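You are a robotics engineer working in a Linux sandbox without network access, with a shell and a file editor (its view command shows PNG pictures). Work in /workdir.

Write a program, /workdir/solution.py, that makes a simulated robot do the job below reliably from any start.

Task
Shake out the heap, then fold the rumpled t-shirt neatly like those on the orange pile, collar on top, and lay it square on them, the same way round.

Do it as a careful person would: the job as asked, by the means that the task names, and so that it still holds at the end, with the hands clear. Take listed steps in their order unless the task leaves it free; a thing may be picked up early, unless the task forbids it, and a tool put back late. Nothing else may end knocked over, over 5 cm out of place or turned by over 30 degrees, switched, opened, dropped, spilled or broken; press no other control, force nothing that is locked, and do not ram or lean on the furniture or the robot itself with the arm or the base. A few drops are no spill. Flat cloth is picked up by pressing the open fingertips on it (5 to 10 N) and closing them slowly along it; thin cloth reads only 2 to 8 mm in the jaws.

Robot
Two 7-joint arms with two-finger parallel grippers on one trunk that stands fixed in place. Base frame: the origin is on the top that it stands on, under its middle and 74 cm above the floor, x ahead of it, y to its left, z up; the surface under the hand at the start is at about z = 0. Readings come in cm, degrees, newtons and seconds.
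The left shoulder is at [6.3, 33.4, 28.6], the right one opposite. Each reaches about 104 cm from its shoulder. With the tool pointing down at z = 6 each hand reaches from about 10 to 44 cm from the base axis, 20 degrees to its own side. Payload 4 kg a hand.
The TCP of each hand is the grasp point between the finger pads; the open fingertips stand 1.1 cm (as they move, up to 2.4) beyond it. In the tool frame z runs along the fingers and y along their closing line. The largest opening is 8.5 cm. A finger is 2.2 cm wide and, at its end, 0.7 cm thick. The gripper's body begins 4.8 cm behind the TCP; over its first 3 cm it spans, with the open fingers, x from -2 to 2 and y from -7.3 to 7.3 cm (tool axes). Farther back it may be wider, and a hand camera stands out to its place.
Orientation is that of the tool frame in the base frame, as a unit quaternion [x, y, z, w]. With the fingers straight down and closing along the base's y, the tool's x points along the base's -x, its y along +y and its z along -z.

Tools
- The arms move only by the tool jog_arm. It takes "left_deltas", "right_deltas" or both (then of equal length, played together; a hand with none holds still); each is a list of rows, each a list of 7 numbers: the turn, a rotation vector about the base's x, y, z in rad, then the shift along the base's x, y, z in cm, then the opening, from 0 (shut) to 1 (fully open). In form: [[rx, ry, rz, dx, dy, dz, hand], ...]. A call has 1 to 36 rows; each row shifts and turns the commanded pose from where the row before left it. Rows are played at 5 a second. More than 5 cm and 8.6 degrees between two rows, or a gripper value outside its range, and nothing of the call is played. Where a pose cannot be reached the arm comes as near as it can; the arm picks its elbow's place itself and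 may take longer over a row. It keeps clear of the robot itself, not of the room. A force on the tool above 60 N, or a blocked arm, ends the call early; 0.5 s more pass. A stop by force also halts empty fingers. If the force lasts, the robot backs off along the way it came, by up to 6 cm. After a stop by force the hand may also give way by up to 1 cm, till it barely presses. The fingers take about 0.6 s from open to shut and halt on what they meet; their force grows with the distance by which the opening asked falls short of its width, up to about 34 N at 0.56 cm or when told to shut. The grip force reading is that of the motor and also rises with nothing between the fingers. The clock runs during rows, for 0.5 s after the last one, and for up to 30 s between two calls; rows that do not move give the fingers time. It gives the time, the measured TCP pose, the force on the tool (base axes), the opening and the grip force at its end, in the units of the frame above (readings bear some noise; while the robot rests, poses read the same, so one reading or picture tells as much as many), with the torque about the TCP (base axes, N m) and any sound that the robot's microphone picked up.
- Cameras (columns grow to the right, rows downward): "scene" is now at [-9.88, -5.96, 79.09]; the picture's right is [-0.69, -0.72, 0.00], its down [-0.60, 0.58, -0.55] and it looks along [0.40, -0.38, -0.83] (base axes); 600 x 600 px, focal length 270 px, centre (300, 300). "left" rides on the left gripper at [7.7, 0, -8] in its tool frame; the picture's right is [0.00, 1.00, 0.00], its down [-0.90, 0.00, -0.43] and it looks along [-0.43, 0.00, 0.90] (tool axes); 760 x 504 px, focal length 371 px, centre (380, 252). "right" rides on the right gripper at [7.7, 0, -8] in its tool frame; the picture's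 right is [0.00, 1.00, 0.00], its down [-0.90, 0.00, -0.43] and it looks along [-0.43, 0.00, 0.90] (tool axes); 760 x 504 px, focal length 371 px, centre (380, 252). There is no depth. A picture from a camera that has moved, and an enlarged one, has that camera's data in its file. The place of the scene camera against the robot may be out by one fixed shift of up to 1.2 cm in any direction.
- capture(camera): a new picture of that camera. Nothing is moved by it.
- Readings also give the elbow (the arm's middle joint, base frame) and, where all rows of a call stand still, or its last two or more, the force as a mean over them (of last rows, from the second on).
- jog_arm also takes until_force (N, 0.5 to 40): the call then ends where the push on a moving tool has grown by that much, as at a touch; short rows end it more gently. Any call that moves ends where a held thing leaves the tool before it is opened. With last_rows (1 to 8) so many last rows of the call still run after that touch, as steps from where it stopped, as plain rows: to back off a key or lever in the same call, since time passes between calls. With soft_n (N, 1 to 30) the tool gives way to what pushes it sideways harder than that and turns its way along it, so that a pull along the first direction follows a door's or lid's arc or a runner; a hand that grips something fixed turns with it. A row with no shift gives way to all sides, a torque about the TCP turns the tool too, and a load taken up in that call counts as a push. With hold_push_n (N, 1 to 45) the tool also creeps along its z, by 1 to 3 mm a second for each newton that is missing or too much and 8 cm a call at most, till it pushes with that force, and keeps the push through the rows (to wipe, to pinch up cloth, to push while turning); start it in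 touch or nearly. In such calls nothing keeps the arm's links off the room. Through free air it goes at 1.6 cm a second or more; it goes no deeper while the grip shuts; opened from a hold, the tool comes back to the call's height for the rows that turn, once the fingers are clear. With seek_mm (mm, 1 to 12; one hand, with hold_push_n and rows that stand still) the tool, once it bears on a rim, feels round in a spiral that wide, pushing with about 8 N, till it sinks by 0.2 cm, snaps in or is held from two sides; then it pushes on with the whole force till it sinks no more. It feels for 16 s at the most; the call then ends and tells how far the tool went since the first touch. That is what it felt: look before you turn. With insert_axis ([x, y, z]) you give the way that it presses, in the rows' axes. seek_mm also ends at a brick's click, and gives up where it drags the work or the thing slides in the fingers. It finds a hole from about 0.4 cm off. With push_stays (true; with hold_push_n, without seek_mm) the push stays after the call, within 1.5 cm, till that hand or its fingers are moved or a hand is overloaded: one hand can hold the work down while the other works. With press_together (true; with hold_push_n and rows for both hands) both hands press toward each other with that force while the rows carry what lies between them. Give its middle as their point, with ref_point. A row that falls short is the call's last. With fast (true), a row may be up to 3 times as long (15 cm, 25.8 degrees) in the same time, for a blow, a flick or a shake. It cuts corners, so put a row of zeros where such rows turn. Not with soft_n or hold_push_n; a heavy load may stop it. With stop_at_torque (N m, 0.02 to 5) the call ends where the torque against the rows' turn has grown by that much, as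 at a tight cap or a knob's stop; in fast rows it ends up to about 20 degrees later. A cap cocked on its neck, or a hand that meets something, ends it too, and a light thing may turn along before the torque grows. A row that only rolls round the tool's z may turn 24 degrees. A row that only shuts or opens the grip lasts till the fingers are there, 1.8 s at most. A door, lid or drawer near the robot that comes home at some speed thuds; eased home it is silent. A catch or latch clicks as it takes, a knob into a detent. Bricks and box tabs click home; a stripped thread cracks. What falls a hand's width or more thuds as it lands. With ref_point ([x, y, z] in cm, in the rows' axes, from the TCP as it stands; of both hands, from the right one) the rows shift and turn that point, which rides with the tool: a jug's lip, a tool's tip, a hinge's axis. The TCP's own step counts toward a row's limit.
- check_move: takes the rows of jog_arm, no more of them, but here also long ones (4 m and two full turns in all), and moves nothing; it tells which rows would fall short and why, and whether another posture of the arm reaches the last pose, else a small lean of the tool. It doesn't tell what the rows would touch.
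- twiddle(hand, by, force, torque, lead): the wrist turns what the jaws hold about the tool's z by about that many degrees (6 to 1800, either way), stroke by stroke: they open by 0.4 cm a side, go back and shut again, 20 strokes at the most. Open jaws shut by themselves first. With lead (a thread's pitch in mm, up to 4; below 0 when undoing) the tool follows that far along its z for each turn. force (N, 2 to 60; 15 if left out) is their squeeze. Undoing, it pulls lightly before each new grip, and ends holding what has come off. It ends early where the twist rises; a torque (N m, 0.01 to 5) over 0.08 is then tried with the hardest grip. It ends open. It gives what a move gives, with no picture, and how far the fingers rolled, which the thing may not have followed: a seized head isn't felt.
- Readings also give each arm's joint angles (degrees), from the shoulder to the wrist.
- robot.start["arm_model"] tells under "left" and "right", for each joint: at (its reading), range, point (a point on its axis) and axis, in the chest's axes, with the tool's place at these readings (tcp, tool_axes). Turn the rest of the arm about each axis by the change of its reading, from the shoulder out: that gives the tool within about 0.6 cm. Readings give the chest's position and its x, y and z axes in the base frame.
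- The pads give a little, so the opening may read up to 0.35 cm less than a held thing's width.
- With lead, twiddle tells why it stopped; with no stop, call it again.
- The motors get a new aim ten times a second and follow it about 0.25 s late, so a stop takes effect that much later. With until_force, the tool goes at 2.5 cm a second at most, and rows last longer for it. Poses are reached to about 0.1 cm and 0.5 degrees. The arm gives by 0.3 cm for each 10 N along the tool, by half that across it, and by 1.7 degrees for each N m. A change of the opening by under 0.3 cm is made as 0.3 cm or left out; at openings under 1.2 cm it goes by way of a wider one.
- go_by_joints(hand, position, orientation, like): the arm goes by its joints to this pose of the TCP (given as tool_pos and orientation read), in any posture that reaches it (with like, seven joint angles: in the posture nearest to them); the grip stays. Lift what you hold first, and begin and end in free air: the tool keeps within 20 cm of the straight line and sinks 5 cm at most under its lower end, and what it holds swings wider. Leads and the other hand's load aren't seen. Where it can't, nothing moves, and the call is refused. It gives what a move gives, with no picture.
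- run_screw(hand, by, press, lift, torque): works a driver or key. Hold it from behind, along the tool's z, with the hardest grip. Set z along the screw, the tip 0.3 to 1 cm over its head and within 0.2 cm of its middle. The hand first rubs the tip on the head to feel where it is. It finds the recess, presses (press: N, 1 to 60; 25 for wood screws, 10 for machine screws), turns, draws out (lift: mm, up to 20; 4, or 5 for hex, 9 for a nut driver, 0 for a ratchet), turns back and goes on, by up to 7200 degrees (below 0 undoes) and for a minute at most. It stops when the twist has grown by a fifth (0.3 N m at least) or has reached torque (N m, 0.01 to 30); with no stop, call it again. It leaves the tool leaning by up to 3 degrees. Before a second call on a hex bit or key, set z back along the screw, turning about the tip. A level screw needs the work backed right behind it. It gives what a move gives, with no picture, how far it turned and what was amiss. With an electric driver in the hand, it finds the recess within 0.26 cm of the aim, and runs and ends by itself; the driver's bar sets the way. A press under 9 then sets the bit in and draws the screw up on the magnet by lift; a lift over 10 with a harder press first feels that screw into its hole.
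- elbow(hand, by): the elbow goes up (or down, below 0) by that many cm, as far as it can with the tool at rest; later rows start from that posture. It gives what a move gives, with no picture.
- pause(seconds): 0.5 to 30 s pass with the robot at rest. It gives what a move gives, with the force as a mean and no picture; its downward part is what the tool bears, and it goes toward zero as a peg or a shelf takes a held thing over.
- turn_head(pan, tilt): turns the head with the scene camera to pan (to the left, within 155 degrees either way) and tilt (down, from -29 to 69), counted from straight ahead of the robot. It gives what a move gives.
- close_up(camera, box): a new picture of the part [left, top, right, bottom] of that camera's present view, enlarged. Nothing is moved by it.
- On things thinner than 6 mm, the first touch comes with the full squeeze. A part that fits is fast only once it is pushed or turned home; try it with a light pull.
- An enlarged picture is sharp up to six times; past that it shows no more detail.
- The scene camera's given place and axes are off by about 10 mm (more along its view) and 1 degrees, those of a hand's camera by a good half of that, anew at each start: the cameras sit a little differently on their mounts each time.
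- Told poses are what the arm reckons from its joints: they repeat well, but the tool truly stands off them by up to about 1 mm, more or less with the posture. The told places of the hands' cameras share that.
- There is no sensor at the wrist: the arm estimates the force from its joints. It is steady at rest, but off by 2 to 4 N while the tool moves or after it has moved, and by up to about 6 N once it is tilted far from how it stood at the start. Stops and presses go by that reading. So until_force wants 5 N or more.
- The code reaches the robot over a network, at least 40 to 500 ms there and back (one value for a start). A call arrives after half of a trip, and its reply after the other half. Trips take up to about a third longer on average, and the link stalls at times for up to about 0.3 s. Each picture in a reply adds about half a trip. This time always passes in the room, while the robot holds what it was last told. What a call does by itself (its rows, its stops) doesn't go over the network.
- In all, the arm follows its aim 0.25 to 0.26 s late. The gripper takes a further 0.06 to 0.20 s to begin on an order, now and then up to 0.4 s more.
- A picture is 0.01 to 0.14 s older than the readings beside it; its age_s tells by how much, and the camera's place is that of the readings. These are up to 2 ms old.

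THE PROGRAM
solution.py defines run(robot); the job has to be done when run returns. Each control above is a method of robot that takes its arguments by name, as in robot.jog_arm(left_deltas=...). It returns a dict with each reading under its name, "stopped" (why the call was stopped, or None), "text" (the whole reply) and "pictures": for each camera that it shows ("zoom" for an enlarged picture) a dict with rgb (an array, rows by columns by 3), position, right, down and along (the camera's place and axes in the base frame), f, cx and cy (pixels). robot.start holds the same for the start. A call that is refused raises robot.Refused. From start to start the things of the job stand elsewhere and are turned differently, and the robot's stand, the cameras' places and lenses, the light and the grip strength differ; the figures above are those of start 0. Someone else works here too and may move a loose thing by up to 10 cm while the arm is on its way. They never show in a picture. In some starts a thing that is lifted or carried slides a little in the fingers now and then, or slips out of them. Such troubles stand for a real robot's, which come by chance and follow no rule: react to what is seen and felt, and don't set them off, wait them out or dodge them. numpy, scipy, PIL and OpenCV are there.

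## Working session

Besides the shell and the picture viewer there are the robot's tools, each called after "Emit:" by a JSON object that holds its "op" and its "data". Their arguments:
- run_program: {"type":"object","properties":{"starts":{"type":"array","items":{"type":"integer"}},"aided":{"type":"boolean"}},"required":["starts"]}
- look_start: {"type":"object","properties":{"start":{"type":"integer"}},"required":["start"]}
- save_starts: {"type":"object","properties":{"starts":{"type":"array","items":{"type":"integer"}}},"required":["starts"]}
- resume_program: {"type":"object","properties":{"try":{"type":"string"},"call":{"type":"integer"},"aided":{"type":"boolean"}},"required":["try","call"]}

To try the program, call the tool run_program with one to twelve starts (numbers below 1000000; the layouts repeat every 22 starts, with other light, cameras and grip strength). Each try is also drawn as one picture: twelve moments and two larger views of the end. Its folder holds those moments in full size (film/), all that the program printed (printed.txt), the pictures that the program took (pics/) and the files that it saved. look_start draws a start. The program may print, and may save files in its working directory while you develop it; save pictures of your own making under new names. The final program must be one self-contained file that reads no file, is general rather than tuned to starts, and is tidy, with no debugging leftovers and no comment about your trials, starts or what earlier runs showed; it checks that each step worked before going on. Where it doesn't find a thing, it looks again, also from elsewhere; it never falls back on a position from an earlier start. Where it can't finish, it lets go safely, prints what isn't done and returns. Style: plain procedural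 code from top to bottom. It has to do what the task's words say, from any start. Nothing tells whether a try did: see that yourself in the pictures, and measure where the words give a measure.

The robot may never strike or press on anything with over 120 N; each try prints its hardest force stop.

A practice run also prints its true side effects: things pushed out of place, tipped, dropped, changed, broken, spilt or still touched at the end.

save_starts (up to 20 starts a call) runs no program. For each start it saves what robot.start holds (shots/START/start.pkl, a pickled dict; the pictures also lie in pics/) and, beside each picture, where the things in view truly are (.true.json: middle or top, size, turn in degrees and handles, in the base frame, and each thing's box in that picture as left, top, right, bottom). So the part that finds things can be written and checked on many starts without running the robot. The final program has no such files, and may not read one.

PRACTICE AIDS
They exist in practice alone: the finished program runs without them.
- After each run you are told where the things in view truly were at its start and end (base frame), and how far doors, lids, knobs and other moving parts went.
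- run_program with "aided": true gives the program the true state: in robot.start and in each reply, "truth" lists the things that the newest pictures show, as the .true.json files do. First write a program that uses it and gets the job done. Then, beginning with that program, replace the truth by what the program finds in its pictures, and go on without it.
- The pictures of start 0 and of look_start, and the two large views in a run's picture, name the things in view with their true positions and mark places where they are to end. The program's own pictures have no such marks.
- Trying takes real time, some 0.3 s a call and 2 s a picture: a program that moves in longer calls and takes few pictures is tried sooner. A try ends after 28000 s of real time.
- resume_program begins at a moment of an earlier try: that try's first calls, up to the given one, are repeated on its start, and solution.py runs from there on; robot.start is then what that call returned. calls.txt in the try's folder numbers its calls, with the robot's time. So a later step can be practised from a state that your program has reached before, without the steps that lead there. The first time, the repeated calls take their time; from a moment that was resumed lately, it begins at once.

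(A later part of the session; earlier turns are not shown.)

```bash
cd /workdir; ls; ls src dev runs | head -120; wc -l src/*.py dev/e7.py dev/devtools.py
```

```text
__pycache__
dev
pics
runs
shots
solution.py
src
start0
view
dev:
__pycache__
devtools.py
e1.py
e2.py
e3.py
e4.py
e5.py
e6.py
e7.py
ed.py
fakebot.py
kin.py
layouts.py
lib0.py
lib1.py
m.py
mk.sh
mont.py
offline.py
old2_75_shirt.py
old2_80_opening.py
old2_85_folding.py
old_80_opening.py
old_85_folding.py
raw.py
sum.py
t_agree.py
t_base.py
t_cal.py
t_close.py
t_corner.py
t_dry.py
t_el.py
t_fit.py
t_fr.py
t_ik.py
t_lay.py
t_map.py
t_pile.py
t_pl.py
t_place.py
t_plan.py
t_post.py
t_reach.py
t_room.py
t_seq.py
t_sheet.py
t_stack.py
t_stretch.py
t_stuck.py
t_sv.py
t_tail.py
t_tpl.py
t_two.py
t_z.py
t_zb.py
util.py
v15

runs:
002_start1
004_start1
005_start0
005_start1
005_start4
005_start5
005_start7
005_start8
006_start1
006_start5
007_start5
008_start0
008_start1
008_start11
008_start13
008_start14
008_start18
008_start20
008_start3
008_start4
008_start6
008_start7
008_start8
009_start0
009_start1
009_start11
009_start13
009_start20
009_start4
009_start6
009_start7
010_start0
010_start13
010_start20
010_start4
011_start0
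011_start1
011_start13
011_start17
011_start2
011_start20
011_start3
011_start4
011_start5
011_start6
011_start7
011_start8
012_start0
013_start1
014_start0
014_start1
014_start13
014_start17
014_start2
014_start20
014_start3
014_start5
014_start6
014_start7
   67 src/10_basics.py
  115 src/20_camera.py
  273 src/30_arms.py
  227 src/40_moves.py
  131 src/50_looking.py
  211 src/60_table.py
  123 src/70_grips.py
  179 src/75_shirt.py
  190 src/80_opening.py
  236 src/85_folding.py
   57 src/99_run.py
   55 dev/e7.py
   59 dev/devtools.py
 1923 total
```

```bash
cd /workdir; cat src/10_basics.py src/20_camera.py src/30_arms.py
```

```text
import cv2
import numpy as np
from functools import cache as remembered
from itertools import islice, product
from scipy.ndimage import distance_transform_edt, map_coordinates
from scipy.optimize import least_squares
from scipy.spatial.transform import Rotation
from scipy.stats import theilslopes
from types import SimpleNamespace

HANDS = ("left", "right")
OTHER = {"left": "right", "right": "left"}
SIGNS = {"left": 1, "right": -1}
UP = np.array([0.0, 0.0, 1.0])

# What the program knows so far: the robot, its last reading, the room, the pile and the cameras' mounts.
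known = SimpleNamespace()


class Failed(Exception):
    """A step did not work."""


class Missed(Failed):
    """The fingers did not get hold of the cloth, which lies about as before."""


def unit(degrees):
    a = np.radians(degrees)
    return np.stack([np.cos(a), np.sin(a)], -1)


def angle(v):
    v = np.asarray(v)
    return np.degrees(np.arctan2(v[..., 1], v[..., 0]))


def wrap(degrees):
    return (degrees + 180) % 360 - 180


def length(v):
    return np.linalg.norm(v, axis=-1)


def normed(v):
    return v / np.maximum(length(v), 1e-9)[..., None]


def at(xy, z):
    """Points of the table's plan, raised to the height z."""
    xy = np.asarray(xy, float)[..., :2]
    return np.concatenate([xy, np.broadcast_to(z, xy.shape[:-1])[..., None]], -1)


def placed(points, frames):
    """Points given in a frame's own axes, in the base frame; a frame is [x, y, heading of its x axis]."""
    points, frames = np.asarray(points, float), np.asarray(frames, float)[..., None, :]
    xy = frames[..., :2] + points[..., :1] * unit(frames[..., 2]) + points[..., 1:2] * unit(frames[..., 2] + 90)
    return xy if points.shape[-1] == 2 else at(xy, points[..., 2])


def within(xy, frame):
    """Points of the base frame in the axes of the frame."""
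    return (np.asarray(xy)[..., :2] - frame[:2]) @ unit(frame[2] + np.array([0, 90])).T


# ---------------------------------------------------------------- cameras and the room

TABLE_WIDTH = 70.0


def corrected(pic, mount):
    """The picture with its camera shifted (cm) and turned (degrees) along the camera's own axes."""
    told = np.array([pic["right"], pic["down"], pic["along"]], float)
    right, down, along = Rotation.from_rotvec(np.radians(mount[3:])).as_matrix() @ told
    return dict(pic, position=pic["position"] + mount[:3] @ told, right=right, down=down, along=along)


def project(pic, points):
    d = np.asarray(points, float) - pic["position"]
    depth = np.maximum(d @ pic["along"], 1e-3)
    return np.stack([pic["cx"] - 0.5 + pic["f"] * (d @ pic["right"]) / depth,
                     pic["cy"] - 0.5 + pic["f"] * (d @ pic["down"]) / depth], -1)


def ray(pic, pixels):
    pixels = np.asarray(pixels, float) + 0.5
    return (pic["along"] + (pixels[..., :1] - pic["cx"]) / pic["f"] * pic["right"]
            + (pixels[..., 1:] - pic["cy"]) / pic["f"] * pic["down"])


def sample(image, pixels, outside=0):
    pixels = np.clip(pixels, -1e4, 1e4).astype(np.float32)
    return cv2.remap(image, pixels[..., 0], pixels[..., 1], cv2.INTER_LINEAR, borderValue=outside)


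def redness(rgb):
    """About 0 on grey things and 0.4 or more on orange cloth, whatever the light."""
    rgb = cv2.GaussianBlur(rgb.astype(np.float32), (0, 0), 0.8)
    return (rgb[..., 0] - rgb[..., 2]) / (rgb[..., 0] + rgb[..., 2] + 12)


def grey_brightness(pic):
    """Log brightness of the picture; NaN on and near cloth and the robot."""
    light = cv2.GaussianBlur(pic["rgb"].astype(np.float32).mean(2), (0, 0), 0.8)
    hidden = (redness(pic["rgb"]) > 0.25) | pic["robot"]
    hidden = cv2.dilate(hidden.astype(np.uint8), np.ones((7, 7))) > 0
    return np.where(hidden, np.nan, np.log(light + 5)).astype(np.float32)


def find_corner(pics):
    """The heading of the back wall and the distances of the back and end walls, roughly."""
    grid = np.stack(np.meshgrid(*[np.arange(-110, 110, 0.5)] * 2), -1)
    votes = []
    for pic in pics:
        plan = sample(grey_brightness(pic), project(pic, at(grid, 0)), np.nan)
        dy, dx = np.gradient(cv2.GaussianBlur(plan, (0, 0), 1.0), 0.5)
        edge = np.hypot(dx, dy) > 0.03
        votes.append(np.c_[grid[edge], angle(np.c_[dx[edge], dy[edge]]), np.minimum(np.hypot(dx, dy)[edge], 0.15)])
    votes = np.vstack(votes)
    distances = np.arange(15, 110, 0.5)

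    def strongest_line(votes, heading):
        v = votes[abs(wrap(votes[:, 2] - heading)) < 6]
        weight = np.histogram(v[:, :2] @ unit(heading), distances, weights=v[:, 3])[0]
        weight = np.convolve(weight, [1, 2, 3, 3, 3, 2, 1], "same")
        return weight.max(), distances[weight.argmax()]

    corners = []
    for heading in range(360):
        weight, back = strongest_line(votes, heading)
        on_table = abs(back - votes[:, :2] @ unit(heading) - TABLE_WIDTH / 2) < TABLE_WIDTH / 2 - 4
        end_weight, end = strongest_line(votes[on_table], heading + 90)
        corners.append((weight * end_weight, heading, back, end))
    return np.array(max(corners)[1:])


def wall_foot(room, wall, along, beyond=0.0):
    """Points where the table meets the back (0) or end (1) wall, so far from their corner."""
    normal, side = unit(room[0] + 90 * wall), unit(room[0] + 90 - 90 * wall)
    xy = (room[1 + wall] + np.asarray(beyond))[..., None] * normal + (room[2 - wall] - along)[..., None] * side
    return at(xy, 0)


def edge_pixels(pic, light, room, wall, reach):
    """Pixels within reach (cm) of a wall's foot at which the dark table gives way to the light wall."""
    along = np.arange(2.0, (130, 62)[wall], 1.0)
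    beyond = np.arange(-reach - 1, reach + 1, 0.05)
    pixels = project(pic, wall_foot(room, wall, along[:, None], beyond[None]))
    rise = np.gradient(cv2.GaussianBlur(sample(light, pixels, np.nan), (0, 0), 2.5, sigmaY=0.01), 0.05, axis=1)
    rise = np.nan_to_num(rise, nan=-1)[:, 16:-16]
    best = rise.argmax(1)
    rows = np.flatnonzero((rise.max(1) > 0.2) & (best > 0) & (best < rise.shape[1] - 1))
    return pixels[rows, best[rows] + 16]


def calibrate(shots, room):
    """Fit the walls and the three cameras' mounts so that all pictures agree on the walls' feet."""
    cameras = ("scene",) + HANDS
    spread = np.array([[0.9] * 3 + [0.7] * 3, [0.4] * 3 + [0.4] * 3, [0.4] * 3 + [0.4] * 3])
    lights = [grey_brightness(pic) for _, pic in shots]
    x = np.r_[room, np.zeros(18)]

    def views(x):
        return [corrected(pic, x[3:].reshape(3, 6)[cameras.index(name)]) for name, pic in shots]

    def misfit(x, edges):
        pics, out = views(x), [x[3:] / spread.ravel()]
        for shot, wall, pixels in edges:
            ends = wall_foot(x, wall, np.array([0.0, 50.0])) - pics[shot]["position"]
            off = normed(ray(pics[shot], pixels)) @ normed(np.cross(*ends)) / 0.004
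            out.append(off / np.sqrt(1 + (off / 2) ** 2))
        return np.concatenate(out)

    for reach in (5, 2.5, 1.2):
        edges = [(i, wall, edge_pixels(pic, lights[i], x, wall, reach))
                 for i, pic in enumerate(views(x)) for wall in (0, 1)]
        x = least_squares(misfit, x, args=([e for e in edges if len(e[2]) > 6],), max_nfev=25).x
    return x[:3], dict(zip(cameras, x[3:].reshape(3, 6)))


# ---------------------------------------------------------------- the arms' geometry
# A pose is [x, y, z, yaw, lean x, lean y, opening]: yaw is the heading of the hand's camera side, the lean is
# how far (degrees) and which way the fingers point off straight down, and the opening is in cm.

UPPER_ARM, FOREARM, HAND = 42.1, 31.4, 31.0
FULL_OPENING, PINCH_OPENING = 8.5, 3.5
# Balls (x, y, z, radius) in the tool's frame that cover the hand; the first four open with the fingers.
HAND_BALLS = np.array([[0, 0.3, 1.0, 1.2], [0, -0.3, 1.0, 1.2], [0, 1.5, -2.5, 1.7], [0, -1.5, -2.5, 1.7],
                       [0, 5.2, -7, 2.0], [0, -5.2, -7, 2.0], [0, 0, -9, 4.0], [8.3, 0, -9.2, 3.0],
                       [5, 2.7, -15.5, 2.6], [5, -2.7, -15.5, 2.6], [0, 0, -15, 4.5], [0, 0, -23, 5.2],
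                       [0, 0, -HAND, 7.0]])
RADII = np.r_[HAND_BALLS[:, 3], 6.0, 6.0, 7.5, 6.5, 6.5, 6.5]
ELBOW_DRIFT = np.r_[np.zeros(len(HAND_BALLS)), 1.0, 2.0, 3.0, 1.0]  # more room for an elbow that is not known
LEANS = np.vstack([[0, 0]] + [tilt * unit(np.arange(0, 360, 360 / n)) for tilt, n in
                              ((10, 8), (20, 12), (30, 16), (42, 16), (55, 16), (70, 20), (85, 20))])


def changed(pose, shift=(0, 0, 0), opening=None):
    """The pose, shifted and with another opening."""
    pose = np.array(pose, float)
    pose[..., :3] += shift
    if opening is not None:
        pose[..., 6] = opening
    return pose


def tool_turn(poses):
    poses = np.atleast_2d(poses)
    zero = np.zeros(len(poses))
    return (Rotation.from_rotvec(np.radians(np.c_[poses[:, 5], -poses[:, 4], zero]))
            * Rotation.from_rotvec(np.radians(np.c_[zero, zero, poses[:, 3]])) * Rotation.from_quat([1, 0, 0, 0]))


def poses_of(places, turns, opening):
    """Poses for the TCP's places and the tool's turns."""
    fingers = turns.apply(UP).reshape(-1, 3)
    lean = normed(fingers[:, :2]) * np.degrees(np.arccos(np.clip(-fingers[:, 2:], -1, 1)))
    upright = Rotation.from_rotvec(np.radians(np.c_[-lean[:, 1], lean[:, 0], 0 * lean[:, 0]])) * turns
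    return np.c_[np.reshape(places, (-1, 3)), angle(upright.apply([1, 0, 0])), lean, np.full(len(lean), opening)]


def chain(hand, joints):
    """For rows of joint angles: a point on each joint's axis, the axes, and the tool's place and turn."""
    model, joints = known.model[hand], np.atleast_2d(joints)
    turn, shift, points, axes = np.eye(3)[None], known.chest[None], [], []
    for point, axis, change in zip(model["point"], model["axis"], np.radians(joints - model["at"]).T):
        step = Rotation.from_rotvec(change[:, None] * normed(axis)).as_matrix()
        place = turn @ point + shift
        turn = turn @ step
        shift = place - turn @ point
        points.append(turn @ point + shift)
        axes.append(turn @ axis)
    return np.stack(points, 1), np.stack(axes, 1), turn @ model["tcp"] + shift, turn @ model["tool_axes"].T


def joint_room(hand, joints):
    low, high = known.model[hand]["range"].T
    return np.minimum(joints - low, high - joints)


def stepped(hand, joints, pose, free=1.0):
    """The joint angles after the smallest move of the free joints toward the pose, which is how the arm moves."""
    points, axes, tcp, turn = chain(hand, joints)
    slopes = np.concatenate([np.cross(axes, tcp[:, None] - points), 30 * axes], 2).transpose(0, 2, 1)
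    error = np.c_[pose[:3] - tcp, 30 * (tool_turn(pose) * Rotation.from_matrix(turn).inv()).as_rotvec()]
    for _ in range(3):
        step = np.degrees(np.linalg.pinv(slopes * free, 1e-3) @ error[..., None])[..., 0]
        after = joints + step / np.maximum(abs(step).max(1, keepdims=True) / 25, 1)
        if joint_room(hand, after).min() > -1e-6:
            break
        free = free * (joint_room(hand, after) > 0)[:, None]
    return np.clip(after, *known.model[hand]["range"].T)


def postures(hand, pose):
    """Joint angles that reach the pose with the elbow straight up, and swung a little to either side."""
    heading = angle(arm_shape(hand, pose)[0][0, len(HAND_BALLS) - 1] - known.shoulder[hand])
    ways = np.sign(known.model[hand]["axis"][:, 2])
    joints = np.array([[heading * ways[0], 25, twist, 85, 0, 75, (pose[3] - heading) * ways[6]]
                       for twist in (0, -20, 20, -40, 40)])
    for _ in range(14):
        joints = stepped(hand, joints, pose, np.arange(7) != 2)
    return joints[length(chain(hand, joints)[2] - pose[:3]) < 0.5]


def arm_shape(hand, poses, joints=None):
    """The balls that cover the arm at each pose, and the room (about cm) that its joints have left.

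    Without joint angles, the elbow is taken to point straight up.
    """
    poses = np.atleast_2d(poses)
    axes, shoulder = tool_turn(poses).as_matrix(), known.shoulder[hand]
    local = np.tile(HAND_BALLS[:, :3], (len(poses), 1, 1))
    local[:, :4, 1] += np.sign(HAND_BALLS[:4, 1]) * poses[:, 6:] / 2
    balls = poses[:, None, :3] + local @ axes.transpose(0, 2, 1)
    wrist = balls[:, -1]
    if joints is None:
        span, out = length(wrist - shoulder), normed(wrist - shoulder)
        cos = np.clip((UPPER_ARM ** 2 + span ** 2 - FOREARM ** 2) / (2 * UPPER_ARM * span), -1, 1)[:, None]
        elbow = shoulder + UPPER_ARM * (cos * out + np.sqrt(1 - cos ** 2) * normed(UP - out[:, 2:] * out))
        forearm, heading = normed(wrist - elbow), angle(out)
        bend = np.degrees(np.arccos(np.clip((forearm * axes[:, :, 2]).sum(1), -1, 1)))
        hinge, level = np.cross(forearm, axes[:, :, 2]), at(unit(heading + 90), 0)
        hinge = hinge * np.sign((hinge * level).sum(1, keepdims=True) + 0.1) + 0.05 * level
        roll = angle(np.c_[-(hinge * axes[:, :, 1]).sum(1), (hinge * axes[:, :, 0]).sum(1)])
        roll = poses[:, 3] - heading + wrap(roll - poses[:, 3] + heading)
        forward = ((elbow - shoulder)[:, :2] * unit(heading)).sum(1)
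        room = np.minimum.reduce([72.5 - span, span - 25, (114 - bend) / 3, 0.7 + bend / 9, (166 - abs(roll)) / 5,
                                  length(wrist[:, :2] - shoulder[:2]) - 12, (135 - abs(heading)) / 5,
                                  (forward + 22) / 6])
    else:
        points, _, tcp, turn = chain(hand, joints)
        short = length(tcp - poses[:, :3]) + 10 * length((turn - axes).reshape(-1, 9))
        elbow, room = points[:, 3], np.atleast_2d(joint_room(hand, joints)).min(1) / 4 + 1.2
        room = room - 2 * np.maximum(short - 0.5, 0) * (room < 2.5)
    links = [wrist + (elbow - wrist) * k for k in (1 / 3, 2 / 3, 1)]
    links += [elbow + (shoulder - elbow) * k for k in (1 / 3, 2 / 3, 1)]
    return np.concatenate([balls, np.stack(links, 1)], 1), room


def present_shape(hand):
    return arm_shape(hand, known.pose[hand], np.array(known.reading[hand + "_joint angles"]))[0]


def wall_distances(xy):
    """How far points are from the back wall and from the end wall."""
    xy = np.asarray(xy)[..., :2]
    return known.room[1] - xy @ unit(known.room[0]), known.room[2] - xy @ unit(known.room[0] + 90)


def gaps(balls, radii, others, other_radii):
    d = balls[..., :, None, :] - others[..., None, :, :]
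    return (np.sqrt(np.einsum("...i,...i", d, d)) - radii[:, None] - other_radii).min((-1, -2))


def pile_distance(xy):
    beyond = abs(within(xy, known.pile)) - known.pile_size / 2
    return length(np.maximum(beyond, 0)) + np.minimum(beyond.max(-1), 0)


def room_clearance(balls, drift=0.0):
    """The least room (cm) between an arm's balls and the walls, the table and the pile."""
    moving, radii, n = balls[:, :-2], RADII[:-2], len(HAND_BALLS)
    rooms = [np.minimum(*wall_distances(moving)) - radii - drift, (moving[..., 2] - radii)[:, 4:] - 1]
    if known.pile is not None:
        rooms.append(np.maximum(pile_distance(moving[:, 2:n]), moving[:, 2:n, 2] - known.pile_top) - radii[2:n] + 1.5)
    return np.hstack(rooms).min(1)


def clearance(hand, poses, other_balls=None, joints=None):
    """The least room (about cm) that each pose leaves: to joint limits, the room, the trunk and both arms."""
    balls, play_left = arm_shape(hand, poses, joints)
    moving, radii, n = balls[:, :-2], RADII[:-2], len(HAND_BALLS)
    trunk = np.hypot(np.maximum(abs(moving[..., 0] + 2) - 4, 0), moving[..., 1]) - 5 - radii
    rooms = [play_left, room_clearance(balls, ELBOW_DRIFT if joints is None else 0), trunk.min(1),
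             gaps(balls[:, :n], RADII[:n], balls[:, -2:], RADII[-2:])]
    for shoulder in known.shoulder.values():
        above = np.maximum(moving[:, :n, 2] - shoulder[2], 0)
        rooms.append((np.hypot(length(moving[:, :n, :2] - shoulder[:2]), above) - 5 - radii[:n]).min(1))
    if other_balls is not None:
        rooms.append(gaps(balls[:, 4:-1], RADII[4:-1], other_balls[..., 4:, :], RADII[4:]) - 1)
    return np.minimum.reduce(rooms)


def between(poses, count):
    """The path through the poses with so many steps to each leg."""
    poses = np.asarray(poses, float)
    part = np.arange(1, count + 1)[:, None] / count
    steps = poses[..., :-1, None, :] + part * np.diff(poses, axis=-2)[..., None, :]
    return steps.reshape(*poses.shape[:-2], -1, poses.shape[-1])


def other_shape(hand, paths):
    """The balls of the other arm: along its path if it has one, else where it is."""
    return arm_shape(OTHER[hand], paths[OTHER[hand]])[0] if OTHER[hand] in paths else present_shape(OTHER[hand])


def path_clearance(paths):
    """The least room along the hands' paths (of equal length); a hand without one stays where it is."""
    dense = {h: between(paths[h], 4) for h in paths}
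    return min(clearance(h, dense[h], other_shape(h, dense)).min() for h in paths)


def strain(room):
    return np.maximum(3.5 - room, 0) ** 2 + 40 * np.maximum(1 - room, 0)


def opened(poses, outward, opening=PINCH_OPENING):
    """The poses with the fingers open, the inner one where the shut fingertips were."""
    poses = np.atleast_2d(poses)
    _, across, along = tool_turn(poses).as_matrix().transpose(2, 0, 1)
    sweep = across * np.sign(across[:, :2] @ unit(outward))[:, None] * opening / 2
    return changed(poses, sweep + along * (finger_length(0) - finger_length(opening)), opening)


def best_leans(hand, points, yaws, outward, others):
    """For the best of the yaws: (cost, poses) with the shut fingertips at the points, leaning only as needed.

    With an outward heading the path starts with a pinch, which needs both fingertips level.
    """
    best = (np.inf, None)
    for yaw, extra in sorted(yaws, key=lambda option: option[1]):
        if extra > best[0]:
            break
        first = known.pose[hand][None, 4:6] if outward is None else np.arange(-40, 41, 10)[:, None] * unit(yaw[0])
        total, before, came, stages = np.zeros(len(first)), first, [], []
        for i, point in enumerate(points):
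            leans = np.vstack([first, LEANS[length(LEANS) < 45 + 1.5 * point[2]]]) if i else first
            poses = np.c_[np.tile([*point, yaw[i]], (len(leans), 1)), leans, np.zeros(len(leans))]
            poses[:, :3] = hand_point(poses)
            room = clearance(hand, poses if i or outward is None else opened(poses, outward),
                             None if others is None else others[i % len(others)])
            change = length(leans[:, None] - before[None])
            ways = total + 0.12 * change + 0.002 * change ** 2
            came.append(ways.argmin(1))
            total, before = ways.min(1) + strain(room) + (0.02 if i else 0.08) * length(leans), leans
            stages.append(poses)
            if total.min() + extra > best[0]:
                break
        else:
            picks = [int(total.argmin())]
            for step in came[:0:-1]:
                picks.insert(0, step[picks[0]])
            best = total.min() + extra, np.array([stage[k] for stage, k in zip(stages, picks)])
    return best


def finger_length(opening):
    """How far the fingertips stand beyond the TCP."""
    return np.minimum(np.sqrt(5.71 ** 2 - (np.asarray(opening) / 2 - 0.49) ** 2) - 3.2, 2.45)


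def hand_point(tip_poses):
    """Where the TCP is when the fingertips are at the pose's point; leaning tips stand on their lower edge."""
    tip_poses = np.atleast_2d(tip_poses)
    axes = tool_turn(tip_poses).as_matrix()
    return (tip_poses[:, :3] - finger_length(tip_poses[:, 6:]) * axes[:, :, 2]
            + 0.9 * abs(axes[:, 2, :1]) * UP)


def yaw_choices(hand, point, closing, slack):
    """(yaw, cost) for each way to have the fingers close within slack degrees of a heading."""
    heading = angle(point[:2] - known.shoulder[hand][:2])
    yaws = []
    for off in np.arange(-slack, slack + 1, 15 if slack < 60 else 30):
        for side in (90, -90):
            yaw = heading + wrap(closing + off + side - heading)
            if abs(yaw - heading) < 165:
                yaws.append((yaw, 0.08 * abs(off) * (slack < 90) + 0.015 * abs(yaw - heading)))
    return yaws


def plan_strokes(points, outward=None, slack=15, turn=0.0):
    """(cost, poses) for one or both hands' fingertips to run through their points together.

    The hands turn by about turn (in all, or up to each point). With outward, the heading from the cloth to its
    edge, the first points are pinches; without, the hands go on from where they are.
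    """
    paths, costs = {}, {}
    for hand in (list(points) * 2)[:2 * len(points) - 1]:
        other, part = OTHER[hand], np.linspace(0, 1, len(points[hand]))
        turns = turn * part if np.isscalar(turn) else np.asarray(turn)
        in_the_way = other in paths or (other not in points and not known.pose[other][6])
        if outward is None:
            yaws = [(known.pose[hand][3] + turns + off * part, 0.06 * abs(off))
                    for off in range(-slack, slack + 1, 30 if slack > 15 else 15)]
        else:
            yaws = [(yaw + turns, cost) for yaw, cost in yaw_choices(hand, points[hand][0], outward, slack)]
        costs[hand], paths[hand] = best_leans(hand, np.asarray(points[hand], float), yaws, outward,
                                              other_shape(hand, paths) if in_the_way else None)
    return sum(costs.values()) + strain(path_clearance(paths) + 1), paths
```

```bash
cd /workdir; cat src/40_moves.py src/50_looking.py
```

```text
# ---------------------------------------------------------------- moving

def measured_pose(hand, near_yaw):
    pose = poses_of(known.reading[hand + "_tool_pos"], Rotation.from_quat(known.reading[hand + "_orientation"]),
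                    min(known.reading[hand + "_width"], FULL_OPENING))[0]
    pose[3] = near_yaw + wrap(pose[3] - near_yaw)
    return pose


def joints_now(hand):
    return np.array(known.reading[hand + "_joint angles"])


def fingertips(hand):
    pose = known.pose[hand]
    return 2 * pose[:3] - hand_point(pose)[0]


def rows_through(paths, step=4.8, turn=8.0):
    """The hands' paths, cut into equal numbers of poses a row apart."""
    counts = np.max([np.maximum(length(np.diff(path[:, :3], axis=0)) / step, length(np.diff(path[:, 3:6], axis=0)) / turn)
                     for path in paths.values()], 0)
    counts = np.maximum(np.ceil(counts - 1e-6), 1).astype(int)
    return {h: np.vstack([path[:1]] + [between(path[i:i + 2], n) for i, n in enumerate(counts)])
            for h, path in paths.items()}


def from_here(paths):
    return {h: np.vstack([known.pose[h], path]) for h, path in paths.items()}


def foreseen(hand, starts, poses):
    """The joint angles at each of the poses (first axis) for each start, as the elbow drifts on the way."""
    joints = [np.atleast_2d(starts)]
    for pose in between(poses, 2):
        joints.append(stepped(hand, joints[-1], pose))
    return np.array(joints[::2])


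def foreseen_room(hand, starts, rows):
    """The room that the arm will have at each row, for each of its starting postures, and its joint angles."""
    other, joints = OTHER[hand], foreseen(hand, starts, rows[hand])
    beside = present_shape(other)
    if other in rows:
        beside = arm_shape(other, rows[other], foreseen(other, joints_now(other), rows[other])[:, 0])[0]
    return np.array([clearance(hand, rows[hand], beside, joints[:, k]) for k in range(joints.shape[1])]), joints


def swing_room(hand, posture):
    """The room that the arm has while its joints go straight to the posture."""
    joints = between([joints_now(hand), posture], 12)
    places, turns = chain(hand, joints)[2:]
    poses = poses_of(places, Rotation.from_matrix(turns), known.pose[hand][6])
    strayed = length(places - known.pose[hand][:3]).max()
    return min(clearance(hand, poses, present_shape(OTHER[hand]), joints).min(), places[:, 2].min() - 5,
               (20 if known.pose[hand][6] else 6) - strayed)


@remembered
def other_postures(hand, *all_joints):
    """The postures into which the arm can swing from these joint angles, with its tool staying about where it is."""
    return [posture for posture in postures(hand, known.pose[hand]) if swing_room(hand, posture) > 1]


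def plan_postures(paths):
    """(cost, postures) from which the arms keep clearest along the paths, and end with elbows up and wrists not turned over."""
    count = len(next(iter(paths.values())))
    rows = rows_through(from_here({**paths, **{h: [known.pose[h]] * count for h in HANDS if h not in paths}}))
    total, chosen = 0, {}
    for hand in rows:
        starts = np.vstack([joints_now(hand), *other_postures(hand, *(tuple(joints_now(h)) for h in HANDS))])
        room, joints = foreseen_room(hand, starts, rows)
        cost = strain(room[:, 1:]).max(1) + 0.05 * np.maximum(abs(joints[[0, -1], :, 2]) - 45, 0).sum(0)
        cost += 25 * ((joints[-1, :, 5] < 0) & (abs(joints[-1, :, 4]) > 90))
        cost[1:] += 2.5 + 0.01 * abs(starts[1:, 2])
        total += cost.min()
        if cost.argmin():
            chosen[hand] = starts[cost.argmin()]
    return total, chosen


def ready_elbows(paths):
    """In free air: give each arm its best posture for the paths. True if they keep clear then."""
    for hand, posture in plan_postures(paths)[1].items():
        pose = known.pose[hand]
        log('   reset',hand,joints_now(hand),'->',posture)
        try:
            known.reading = known.robot.go_by_joints(hand=hand, position=pose[:3].tolist(), like=posture.tolist(),
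                                                     orientation=tool_turn(pose).as_quat()[0].tolist())
        except known.robot.Refused as e:
            log('   refused',e)
            continue
        pose[:6] = measured_pose(hand, pose[3])[:6]
    rows = rows_through(from_here(paths))
    return not any(len(tight_rows(foreseen_room(h, joints_now(h), rows)[0][0])) for h in paths)


def tight_rows(room):
    return np.flatnonzero(room < min(-0.3, room[0] - 0.4))


def safe_rows(rows):
    """How many rows can be played before an arm comes too near the room. Elbows are raised where that helps."""
    count = len(next(iter(rows.values()))) - 1
    for hand in rows:
        for last_try in (False, True):
            room, joints = foreseen_room(hand, joints_now(hand), rows)
            tight = tight_rows(room[0])
            if not len(tight) or abs(joints[tight[0], 0, 2]) < 30:
                break
            if tight[0] > 4:
                count = min(count, tight[0] - 3)
            if tight[0] > 4 or last_try or abs(joints[0, 0, 2]) < 25:
                break
            log('   raise',hand,tight)
            known.reading = known.robot.elbow(hand=hand, by=15)
        count = min([count, *(tight_rows(room_clearance(arm_shape(hand, rows[hand], joints[:, 0])[0])) - 1)])
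    if count < 1:
        raise Failed("an arm would come too near something")
    return int(count)


def play(paths, step=4.8, **options):
    """Play the hands' lists of poses together, in rows of at most step cm. True if they were carried out."""
    rows = rows_through(from_here(paths), step, 24.0 if options.get("fast") else 8.0)
    while len(next(iter(rows.values()))) > 1:
        count, deltas = safe_rows({h: poses[:37] for h, poses in rows.items()}), {}
        for hand, poses in rows.items():
            turns = tool_turn(poses[:count + 1])
            deltas[hand + "_deltas"] = np.c_[(turns[1:] * turns[:-1].inv()).as_rotvec(),
                                             np.diff(poses[:count + 1, :3], axis=0),
                                             np.clip(poses[1:count + 1, 6] / FULL_OPENING, 0, 1)].tolist()
            rows[hand], known.pose[hand] = poses[count:], poses[count].copy()
        known.reading = known.robot.jog_arm(**deltas, **options)
        for hand in paths:
            known.pose[hand][:6] = measured_pose(hand, known.pose[hand][3])[:6]
        if known.reading["stopped"] or "out of reach" in known.reading["text"]:
            return False
    return True


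def duration(paths):
    """About how many rows the paths (poses along the last axis but one) take."""
    legs = np.diff(paths, axis=-2)
    return np.maximum(length(legs[..., :3]) / 4.8, length(legs[..., 3:6]) / 8).sum(-1)


def detours(hand, goal, count):
    """The straight way to the goal and random ways round, each through two poses in between."""
    rng, start, shoulder = np.random.default_rng(count), known.pose[hand], known.shoulder[hand][:2]
    ways = np.tile(start + np.array([[0], [1 / 3], [2 / 3], [1]]) * (goal - start), (count, 1, 1))
    size = np.linspace(0, 1, count)[:, None, None]
    part = np.sort(rng.random((count, 2, 1)), 1)
    ways[1:, 1:3, 3:6] = (start + part * (goal - start))[1:, :, 3:6]
    ends = np.array([start[:2], goal[:2]]) - shoulder
    ways[1::2, 1:3, :2] = shoulder + np.linspace(*length(ends), 4)[1:3, None] * unit(np.linspace(*angle(ends), 4)[1:3])
    ways[:, 1:3, :3] += size * (rng.normal(0, 11, (count, 1, 3)) + rng.normal(0, 5, (count, 2, 3)))
    ways[:, 1:3, 4:6] += size * rng.normal(0, 14, (count, 1, 2))
    ways[:, 1:3, 2] = np.maximum(ways[:, 1:3, 2], min(start[2], goal[2]))
    return ways


def clear_ways(goals):
    """Clear ways for the hands to go to their goals together, the quickest first."""
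    first, last = (path_clearance({h: [end[h]] * 2 for h in goals}) for end in (known.pose, goals))
    needed = np.interp(np.arange(21), [0, 7, 13, 20], np.minimum([first - 0.3, 1.5, 1.5, max(last - 0.3, -1)], 1.5))
    for count in (1, 40, 250):
        ways = {h: detours(h, goals[h], count) for h in goals}
        dense = {h: between(ways[h], 7).reshape(-1, 7) for h in goals}
        room = np.min([clearance(h, dense[h], other_shape(h, dense)).reshape(count, -1) for h in goals], 0)
        for k in np.argsort(np.max([duration(w) for w in ways.values()], 0)):
            if (room[k] > needed).all() and (k or count == 1):
                yield {h: ways[h][k, 1 if k else 3:] for h in goals}


def cheapest(plans, good_enough):
    """The plan that costs least (its first item), trying no more once one is good enough."""
    best = (np.inf,)
    for plan in plans:
        best = min(best, plan, key=lambda option: option[0])
        if best[0] < good_enough:
            break
    return best


def went(goals):
    """Bring hands to their goal poses through free air: together if they can, else one after the other. True if so."""
    least = sum(strain(clearance(h, goals[h], other_shape(h, goals)))[0] for h in goals)
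    plan = cheapest(((plan_postures(way)[0] + 0.3 * k, way) for k, way in enumerate(islice(clear_ways(goals), 12))), least + 12)
    if plan[0] < np.inf and ready_elbows(plan[1]):
        if not play(plan[1]):
            raise Missed("a hand was held up on its way")
        return True
    for hand in HANDS if len(goals) == 2 else ():
        if path_clearance({hand: [goals[hand]] * 2}) > 0 and went({hand: goals[hand]}):
            return went({OTHER[hand]: goals[OTHER[hand]]})
    return False


def travel(*options):
    """Bring hands to the first of the sets of goals to which there is a clear way."""
    if not any(went(goals) for goals in options):
        raise Missed("no clear way for the hands")


def best_poses(poses, cost, count=4):
    """The few poses that cost least and differ from each other."""
    best, cost = [], cost.copy()
    for _ in range(count):
        best.append(poses[cost.argmin()])
        cost[duration(np.stack([0 * poses + best[-1], poses], 1)) < 4] = np.inf
    return best


def begin(robot):
    """Note the robot's shoulders and where its hands are."""
    known.robot, known.reading = robot, robot.start
    known.chest = np.array(robot.start["chest position"])
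    known.model = model = {h: {k: np.array(v) for k, v in robot.start["arm_model"][h].items()} for h in HANDS}
    known.shoulder = {h: known.chest + [*model[h]["point"][0][:2], model[h]["point"][1][2]] for h in HANDS}
    known.pose, known.pile = {}, None
    for hand in HANDS:
        heading = angle(robot.start[hand + "_tool_pos"] - known.shoulder[hand])
        known.pose[hand] = measured_pose(hand, heading + joints_now(hand)[6] * model[hand]["axis"][6][2])
    known.mount = {camera: np.zeros(6) for camera in ("scene",) + HANDS}


# ---------------------------------------------------------------- looking

PIXEL = 0.25  # cm, in plan views
CAMERA_PLACE = np.array([7.7, 0.0, -8.0])
CAMERA_SIGHT = np.array([-0.2, 0.0, 0.98])  # the middle of what the fingers leave free of a hand camera's view


def with_robot(pic, camera):
    """The picture with a mask of what the robot may hide in it."""
    balls = [between([[0, 0, 0, 6], [0, 0, 6, 6], [-1, 0, 26, 5.5], [-4, 0, 34, 3], [-11, 0, 56, 3]], 8)]
    for hand in HANDS:
        shape = np.c_[present_shape(hand)[0], RADII]
        own = len(HAND_BALLS) if hand == camera else 0
        links = np.vstack([shape[[-8, -7, -4, -1]], [*at(shape[-1], 3), 5.0]])
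        balls += [shape[own:len(HAND_BALLS)], between(links[2:] if own else links, 8)]
    balls = np.vstack(balls)
    depth = (balls[:, :3] - pic["position"]) @ pic["along"]
    balls, depth = balls[depth > balls[:, 3] + 2], depth[depth > balls[:, 3] + 2]
    rim = normed(np.cross(balls[:, None, :3] - pic["position"], at(unit(np.arange(0, 360, 20)), 0) @ [
        pic["right"], pic["down"], pic["along"]]))
    mask = np.zeros(pic["rgb"].shape[:2], np.uint8)
    for outline in project(pic, balls[:, None, :3] + (balls[:, None, 3:] + 0.4) * rim):
        cv2.fillConvexPoly(mask, np.clip(outline, -8000, 8000).astype(np.int32), 1)
    if camera != "scene":
        half = known.pose[camera][6] / 2
        to_camera = np.array([[0, 1, 0], [-0.903, 0, -0.43], [-0.43, 0, 0.903]]) * 1.0
        for side in (1, -1):
            finger = [[x, side * y, z] for x in (-1.6, 1.6) for y, z in
                      ((half - 0.5, 3), (half + 1.5, 3), (half + 3.5, -2), (8, -5), (0, -5), (half - 0.5, -3.5))]
            seen = (finger - CAMERA_PLACE) @ to_camera.T
            outline = [pic["cx"], pic["cy"]] + pic["f"] * seen[:, :2] / seen[:, 2:]
            cv2.fillConvexPoly(mask, cv2.convexHull(outline.astype(np.int32)), 1)
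    return dict(pic, robot=(mask > 0) & (redness(pic["rgb"]) < 0.3))


def take_picture(camera, points=None):
    """A new picture; of the scene camera, the part that holds the points can be had enlarged."""
    if points is None:
        pic = known.robot.capture(camera=camera)["pictures"][camera]
    else:
        pixels = project(known.scene, points)
        middle, size = (pixels.min(0) + pixels.max(0)) / 2, min(np.ptp(pixels, axis=0).max() / 2 + 4, 299)
        middle = np.clip(middle, size, 600 - size)
        box = [int(v) for v in (*(middle - size), *(middle + size))]
        pic = known.robot.close_up(camera=camera, box=box)["pictures"]["zoom"]
    return with_robot(corrected(pic, known.mount[camera]), camera)


def square(middle, size, step=PIXEL):
    steps = np.arange(-size / 2, size / 2, step)
    return np.stack(np.meshgrid(steps, steps), -1) + np.asarray(middle)[:2]


def view_of(pic, points):
    """What the picture shows at a grid of points: the colours, and what is seen and what is cloth."""
    pixels = project(pic, points)
    seen = sample((~pic["robot"]).astype(np.uint8), pixels) > 0
    return SimpleNamespace(rgb=sample(pic["rgb"], pixels), seen=seen, pic=pic, xy=points[..., :2], z=points[0, 0, 2],
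                           cloth=seen & (sample(redness(pic["rgb"]), pixels) > 0.33))


def plan_view(pic, middle, size, z):
    """The picture as seen from straight above at the height z."""
    return view_of(pic, at(square(middle, size), z))


def disc(radius):
    size = 2 * int(round(radius / PIXEL)) + 1
    return cv2.getStructuringElement(cv2.MORPH_ELLIPSE, (size, size))


def blobs(mask, least=15):
    """The mask's patches of at least so many square cm, holes filled, the largest first."""
    mask = cv2.morphologyEx(mask.astype(np.uint8), cv2.MORPH_CLOSE, disc(0.5))
    outlines = sorted(cv2.findContours(mask, cv2.RETR_EXTERNAL, cv2.CHAIN_APPROX_NONE)[0], key=cv2.contourArea)
    return [cv2.drawContours(np.zeros_like(mask), [o], 0, 1, -1) > 0
            for o in outlines[::-1] if cv2.contourArea(o) * PIXEL ** 2 >= least]


def viewing_poses(hand, target, distance, goals, not_yaws=(), slant=0.06):
    """Poses from which the hand's camera sees the target; slant is the cost of a degree off straight down."""
    heading = angle(target[:2] - known.shoulder[hand][:2])
    poses = np.array([[0, 0, 0, heading + roll, *lean, FULL_OPENING] for roll in range(-150, 151, 20)
                      for lean in LEANS[length(LEANS) < 60]])
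    axes = tool_turn(poses).as_matrix()
    sight = axes @ CAMERA_SIGHT
    poses[:, :3] = target - distance * sight - axes @ CAMERA_PLACE
    other = other_shape(hand, goals)
    cost = (strain(clearance(hand, poses, other) - 1) + slant * np.degrees(np.arccos(-sight[:, 2]))
            + 0.1 * duration(np.stack([0 * poses + known.pose[hand], poses], 1)))
    for yaw in not_yaws:
        cost += 0.2 * np.maximum(70 - abs(wrap(poses[:, 3] - yaw)), 0)
    return best_poses(poses, cost)


def aim_head(target):
    d = np.asarray(target) - known.scene["position"]
    known.reading = known.robot.turn_head(pan=float(angle(d)),
                                          tilt=float(min(angle([length(d[:2]), -d[2]]), 65)))
    known.scene = take_picture("scene")


def scene_picture(points):
    """An enlarged picture of the points from the scene camera, which turns to them if it has to."""
    if normed(points.mean(0) - known.scene["position"]) @ known.scene["along"] < 0.9:
        aim_head(points.mean(0))
    return take_picture("scene", points)


def survey():
    """Find the walls and set the cameras right against each other. Gives the pictures that were taken."""
    shots = [(camera, with_robot(pic, camera)) for camera, pic in known.robot.start["pictures"].items()]
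    known.scene = dict(shots)["scene"]
    known.room = find_corner([pic for _, pic in shots])
    yaws = {h: [known.pose[h][3]] for h in HANDS}
    for along in (20, 35):
        options = {}
        for hand in HANDS:
            side = wall_distances(known.shoulder[hand])[1] > wall_distances(known.shoulder[OTHER[hand]])[1]
            target = wall_foot(known.room, 0, along + 30.0 * side, -16.0)
            options[hand] = viewing_poses(hand, target, 45, {h: o[0] for h, o in options.items()}, yaws[hand], 0.02)
        travel(*(dict(zip(options, poses)) for poses in zip(*options.values())))
        yaws = {h: yaws[h] + [known.pose[h][3]] for h in HANDS}
        shots += [(hand, take_picture(hand)) for hand in HANDS]
        aim_head(at((wall_foot(known.room, 0, 0.0)[:2] * (0.7 if along == 20 else 0.25) + [10, 0]), 0))
        shots.append(("scene", known.scene))
    known.room, known.mount = calibrate(shots, known.room)
    known.scene = corrected(known.scene, known.mount["scene"])
    return [(camera, corrected(pic, known.mount[camera])) for camera, pic in shots]
```

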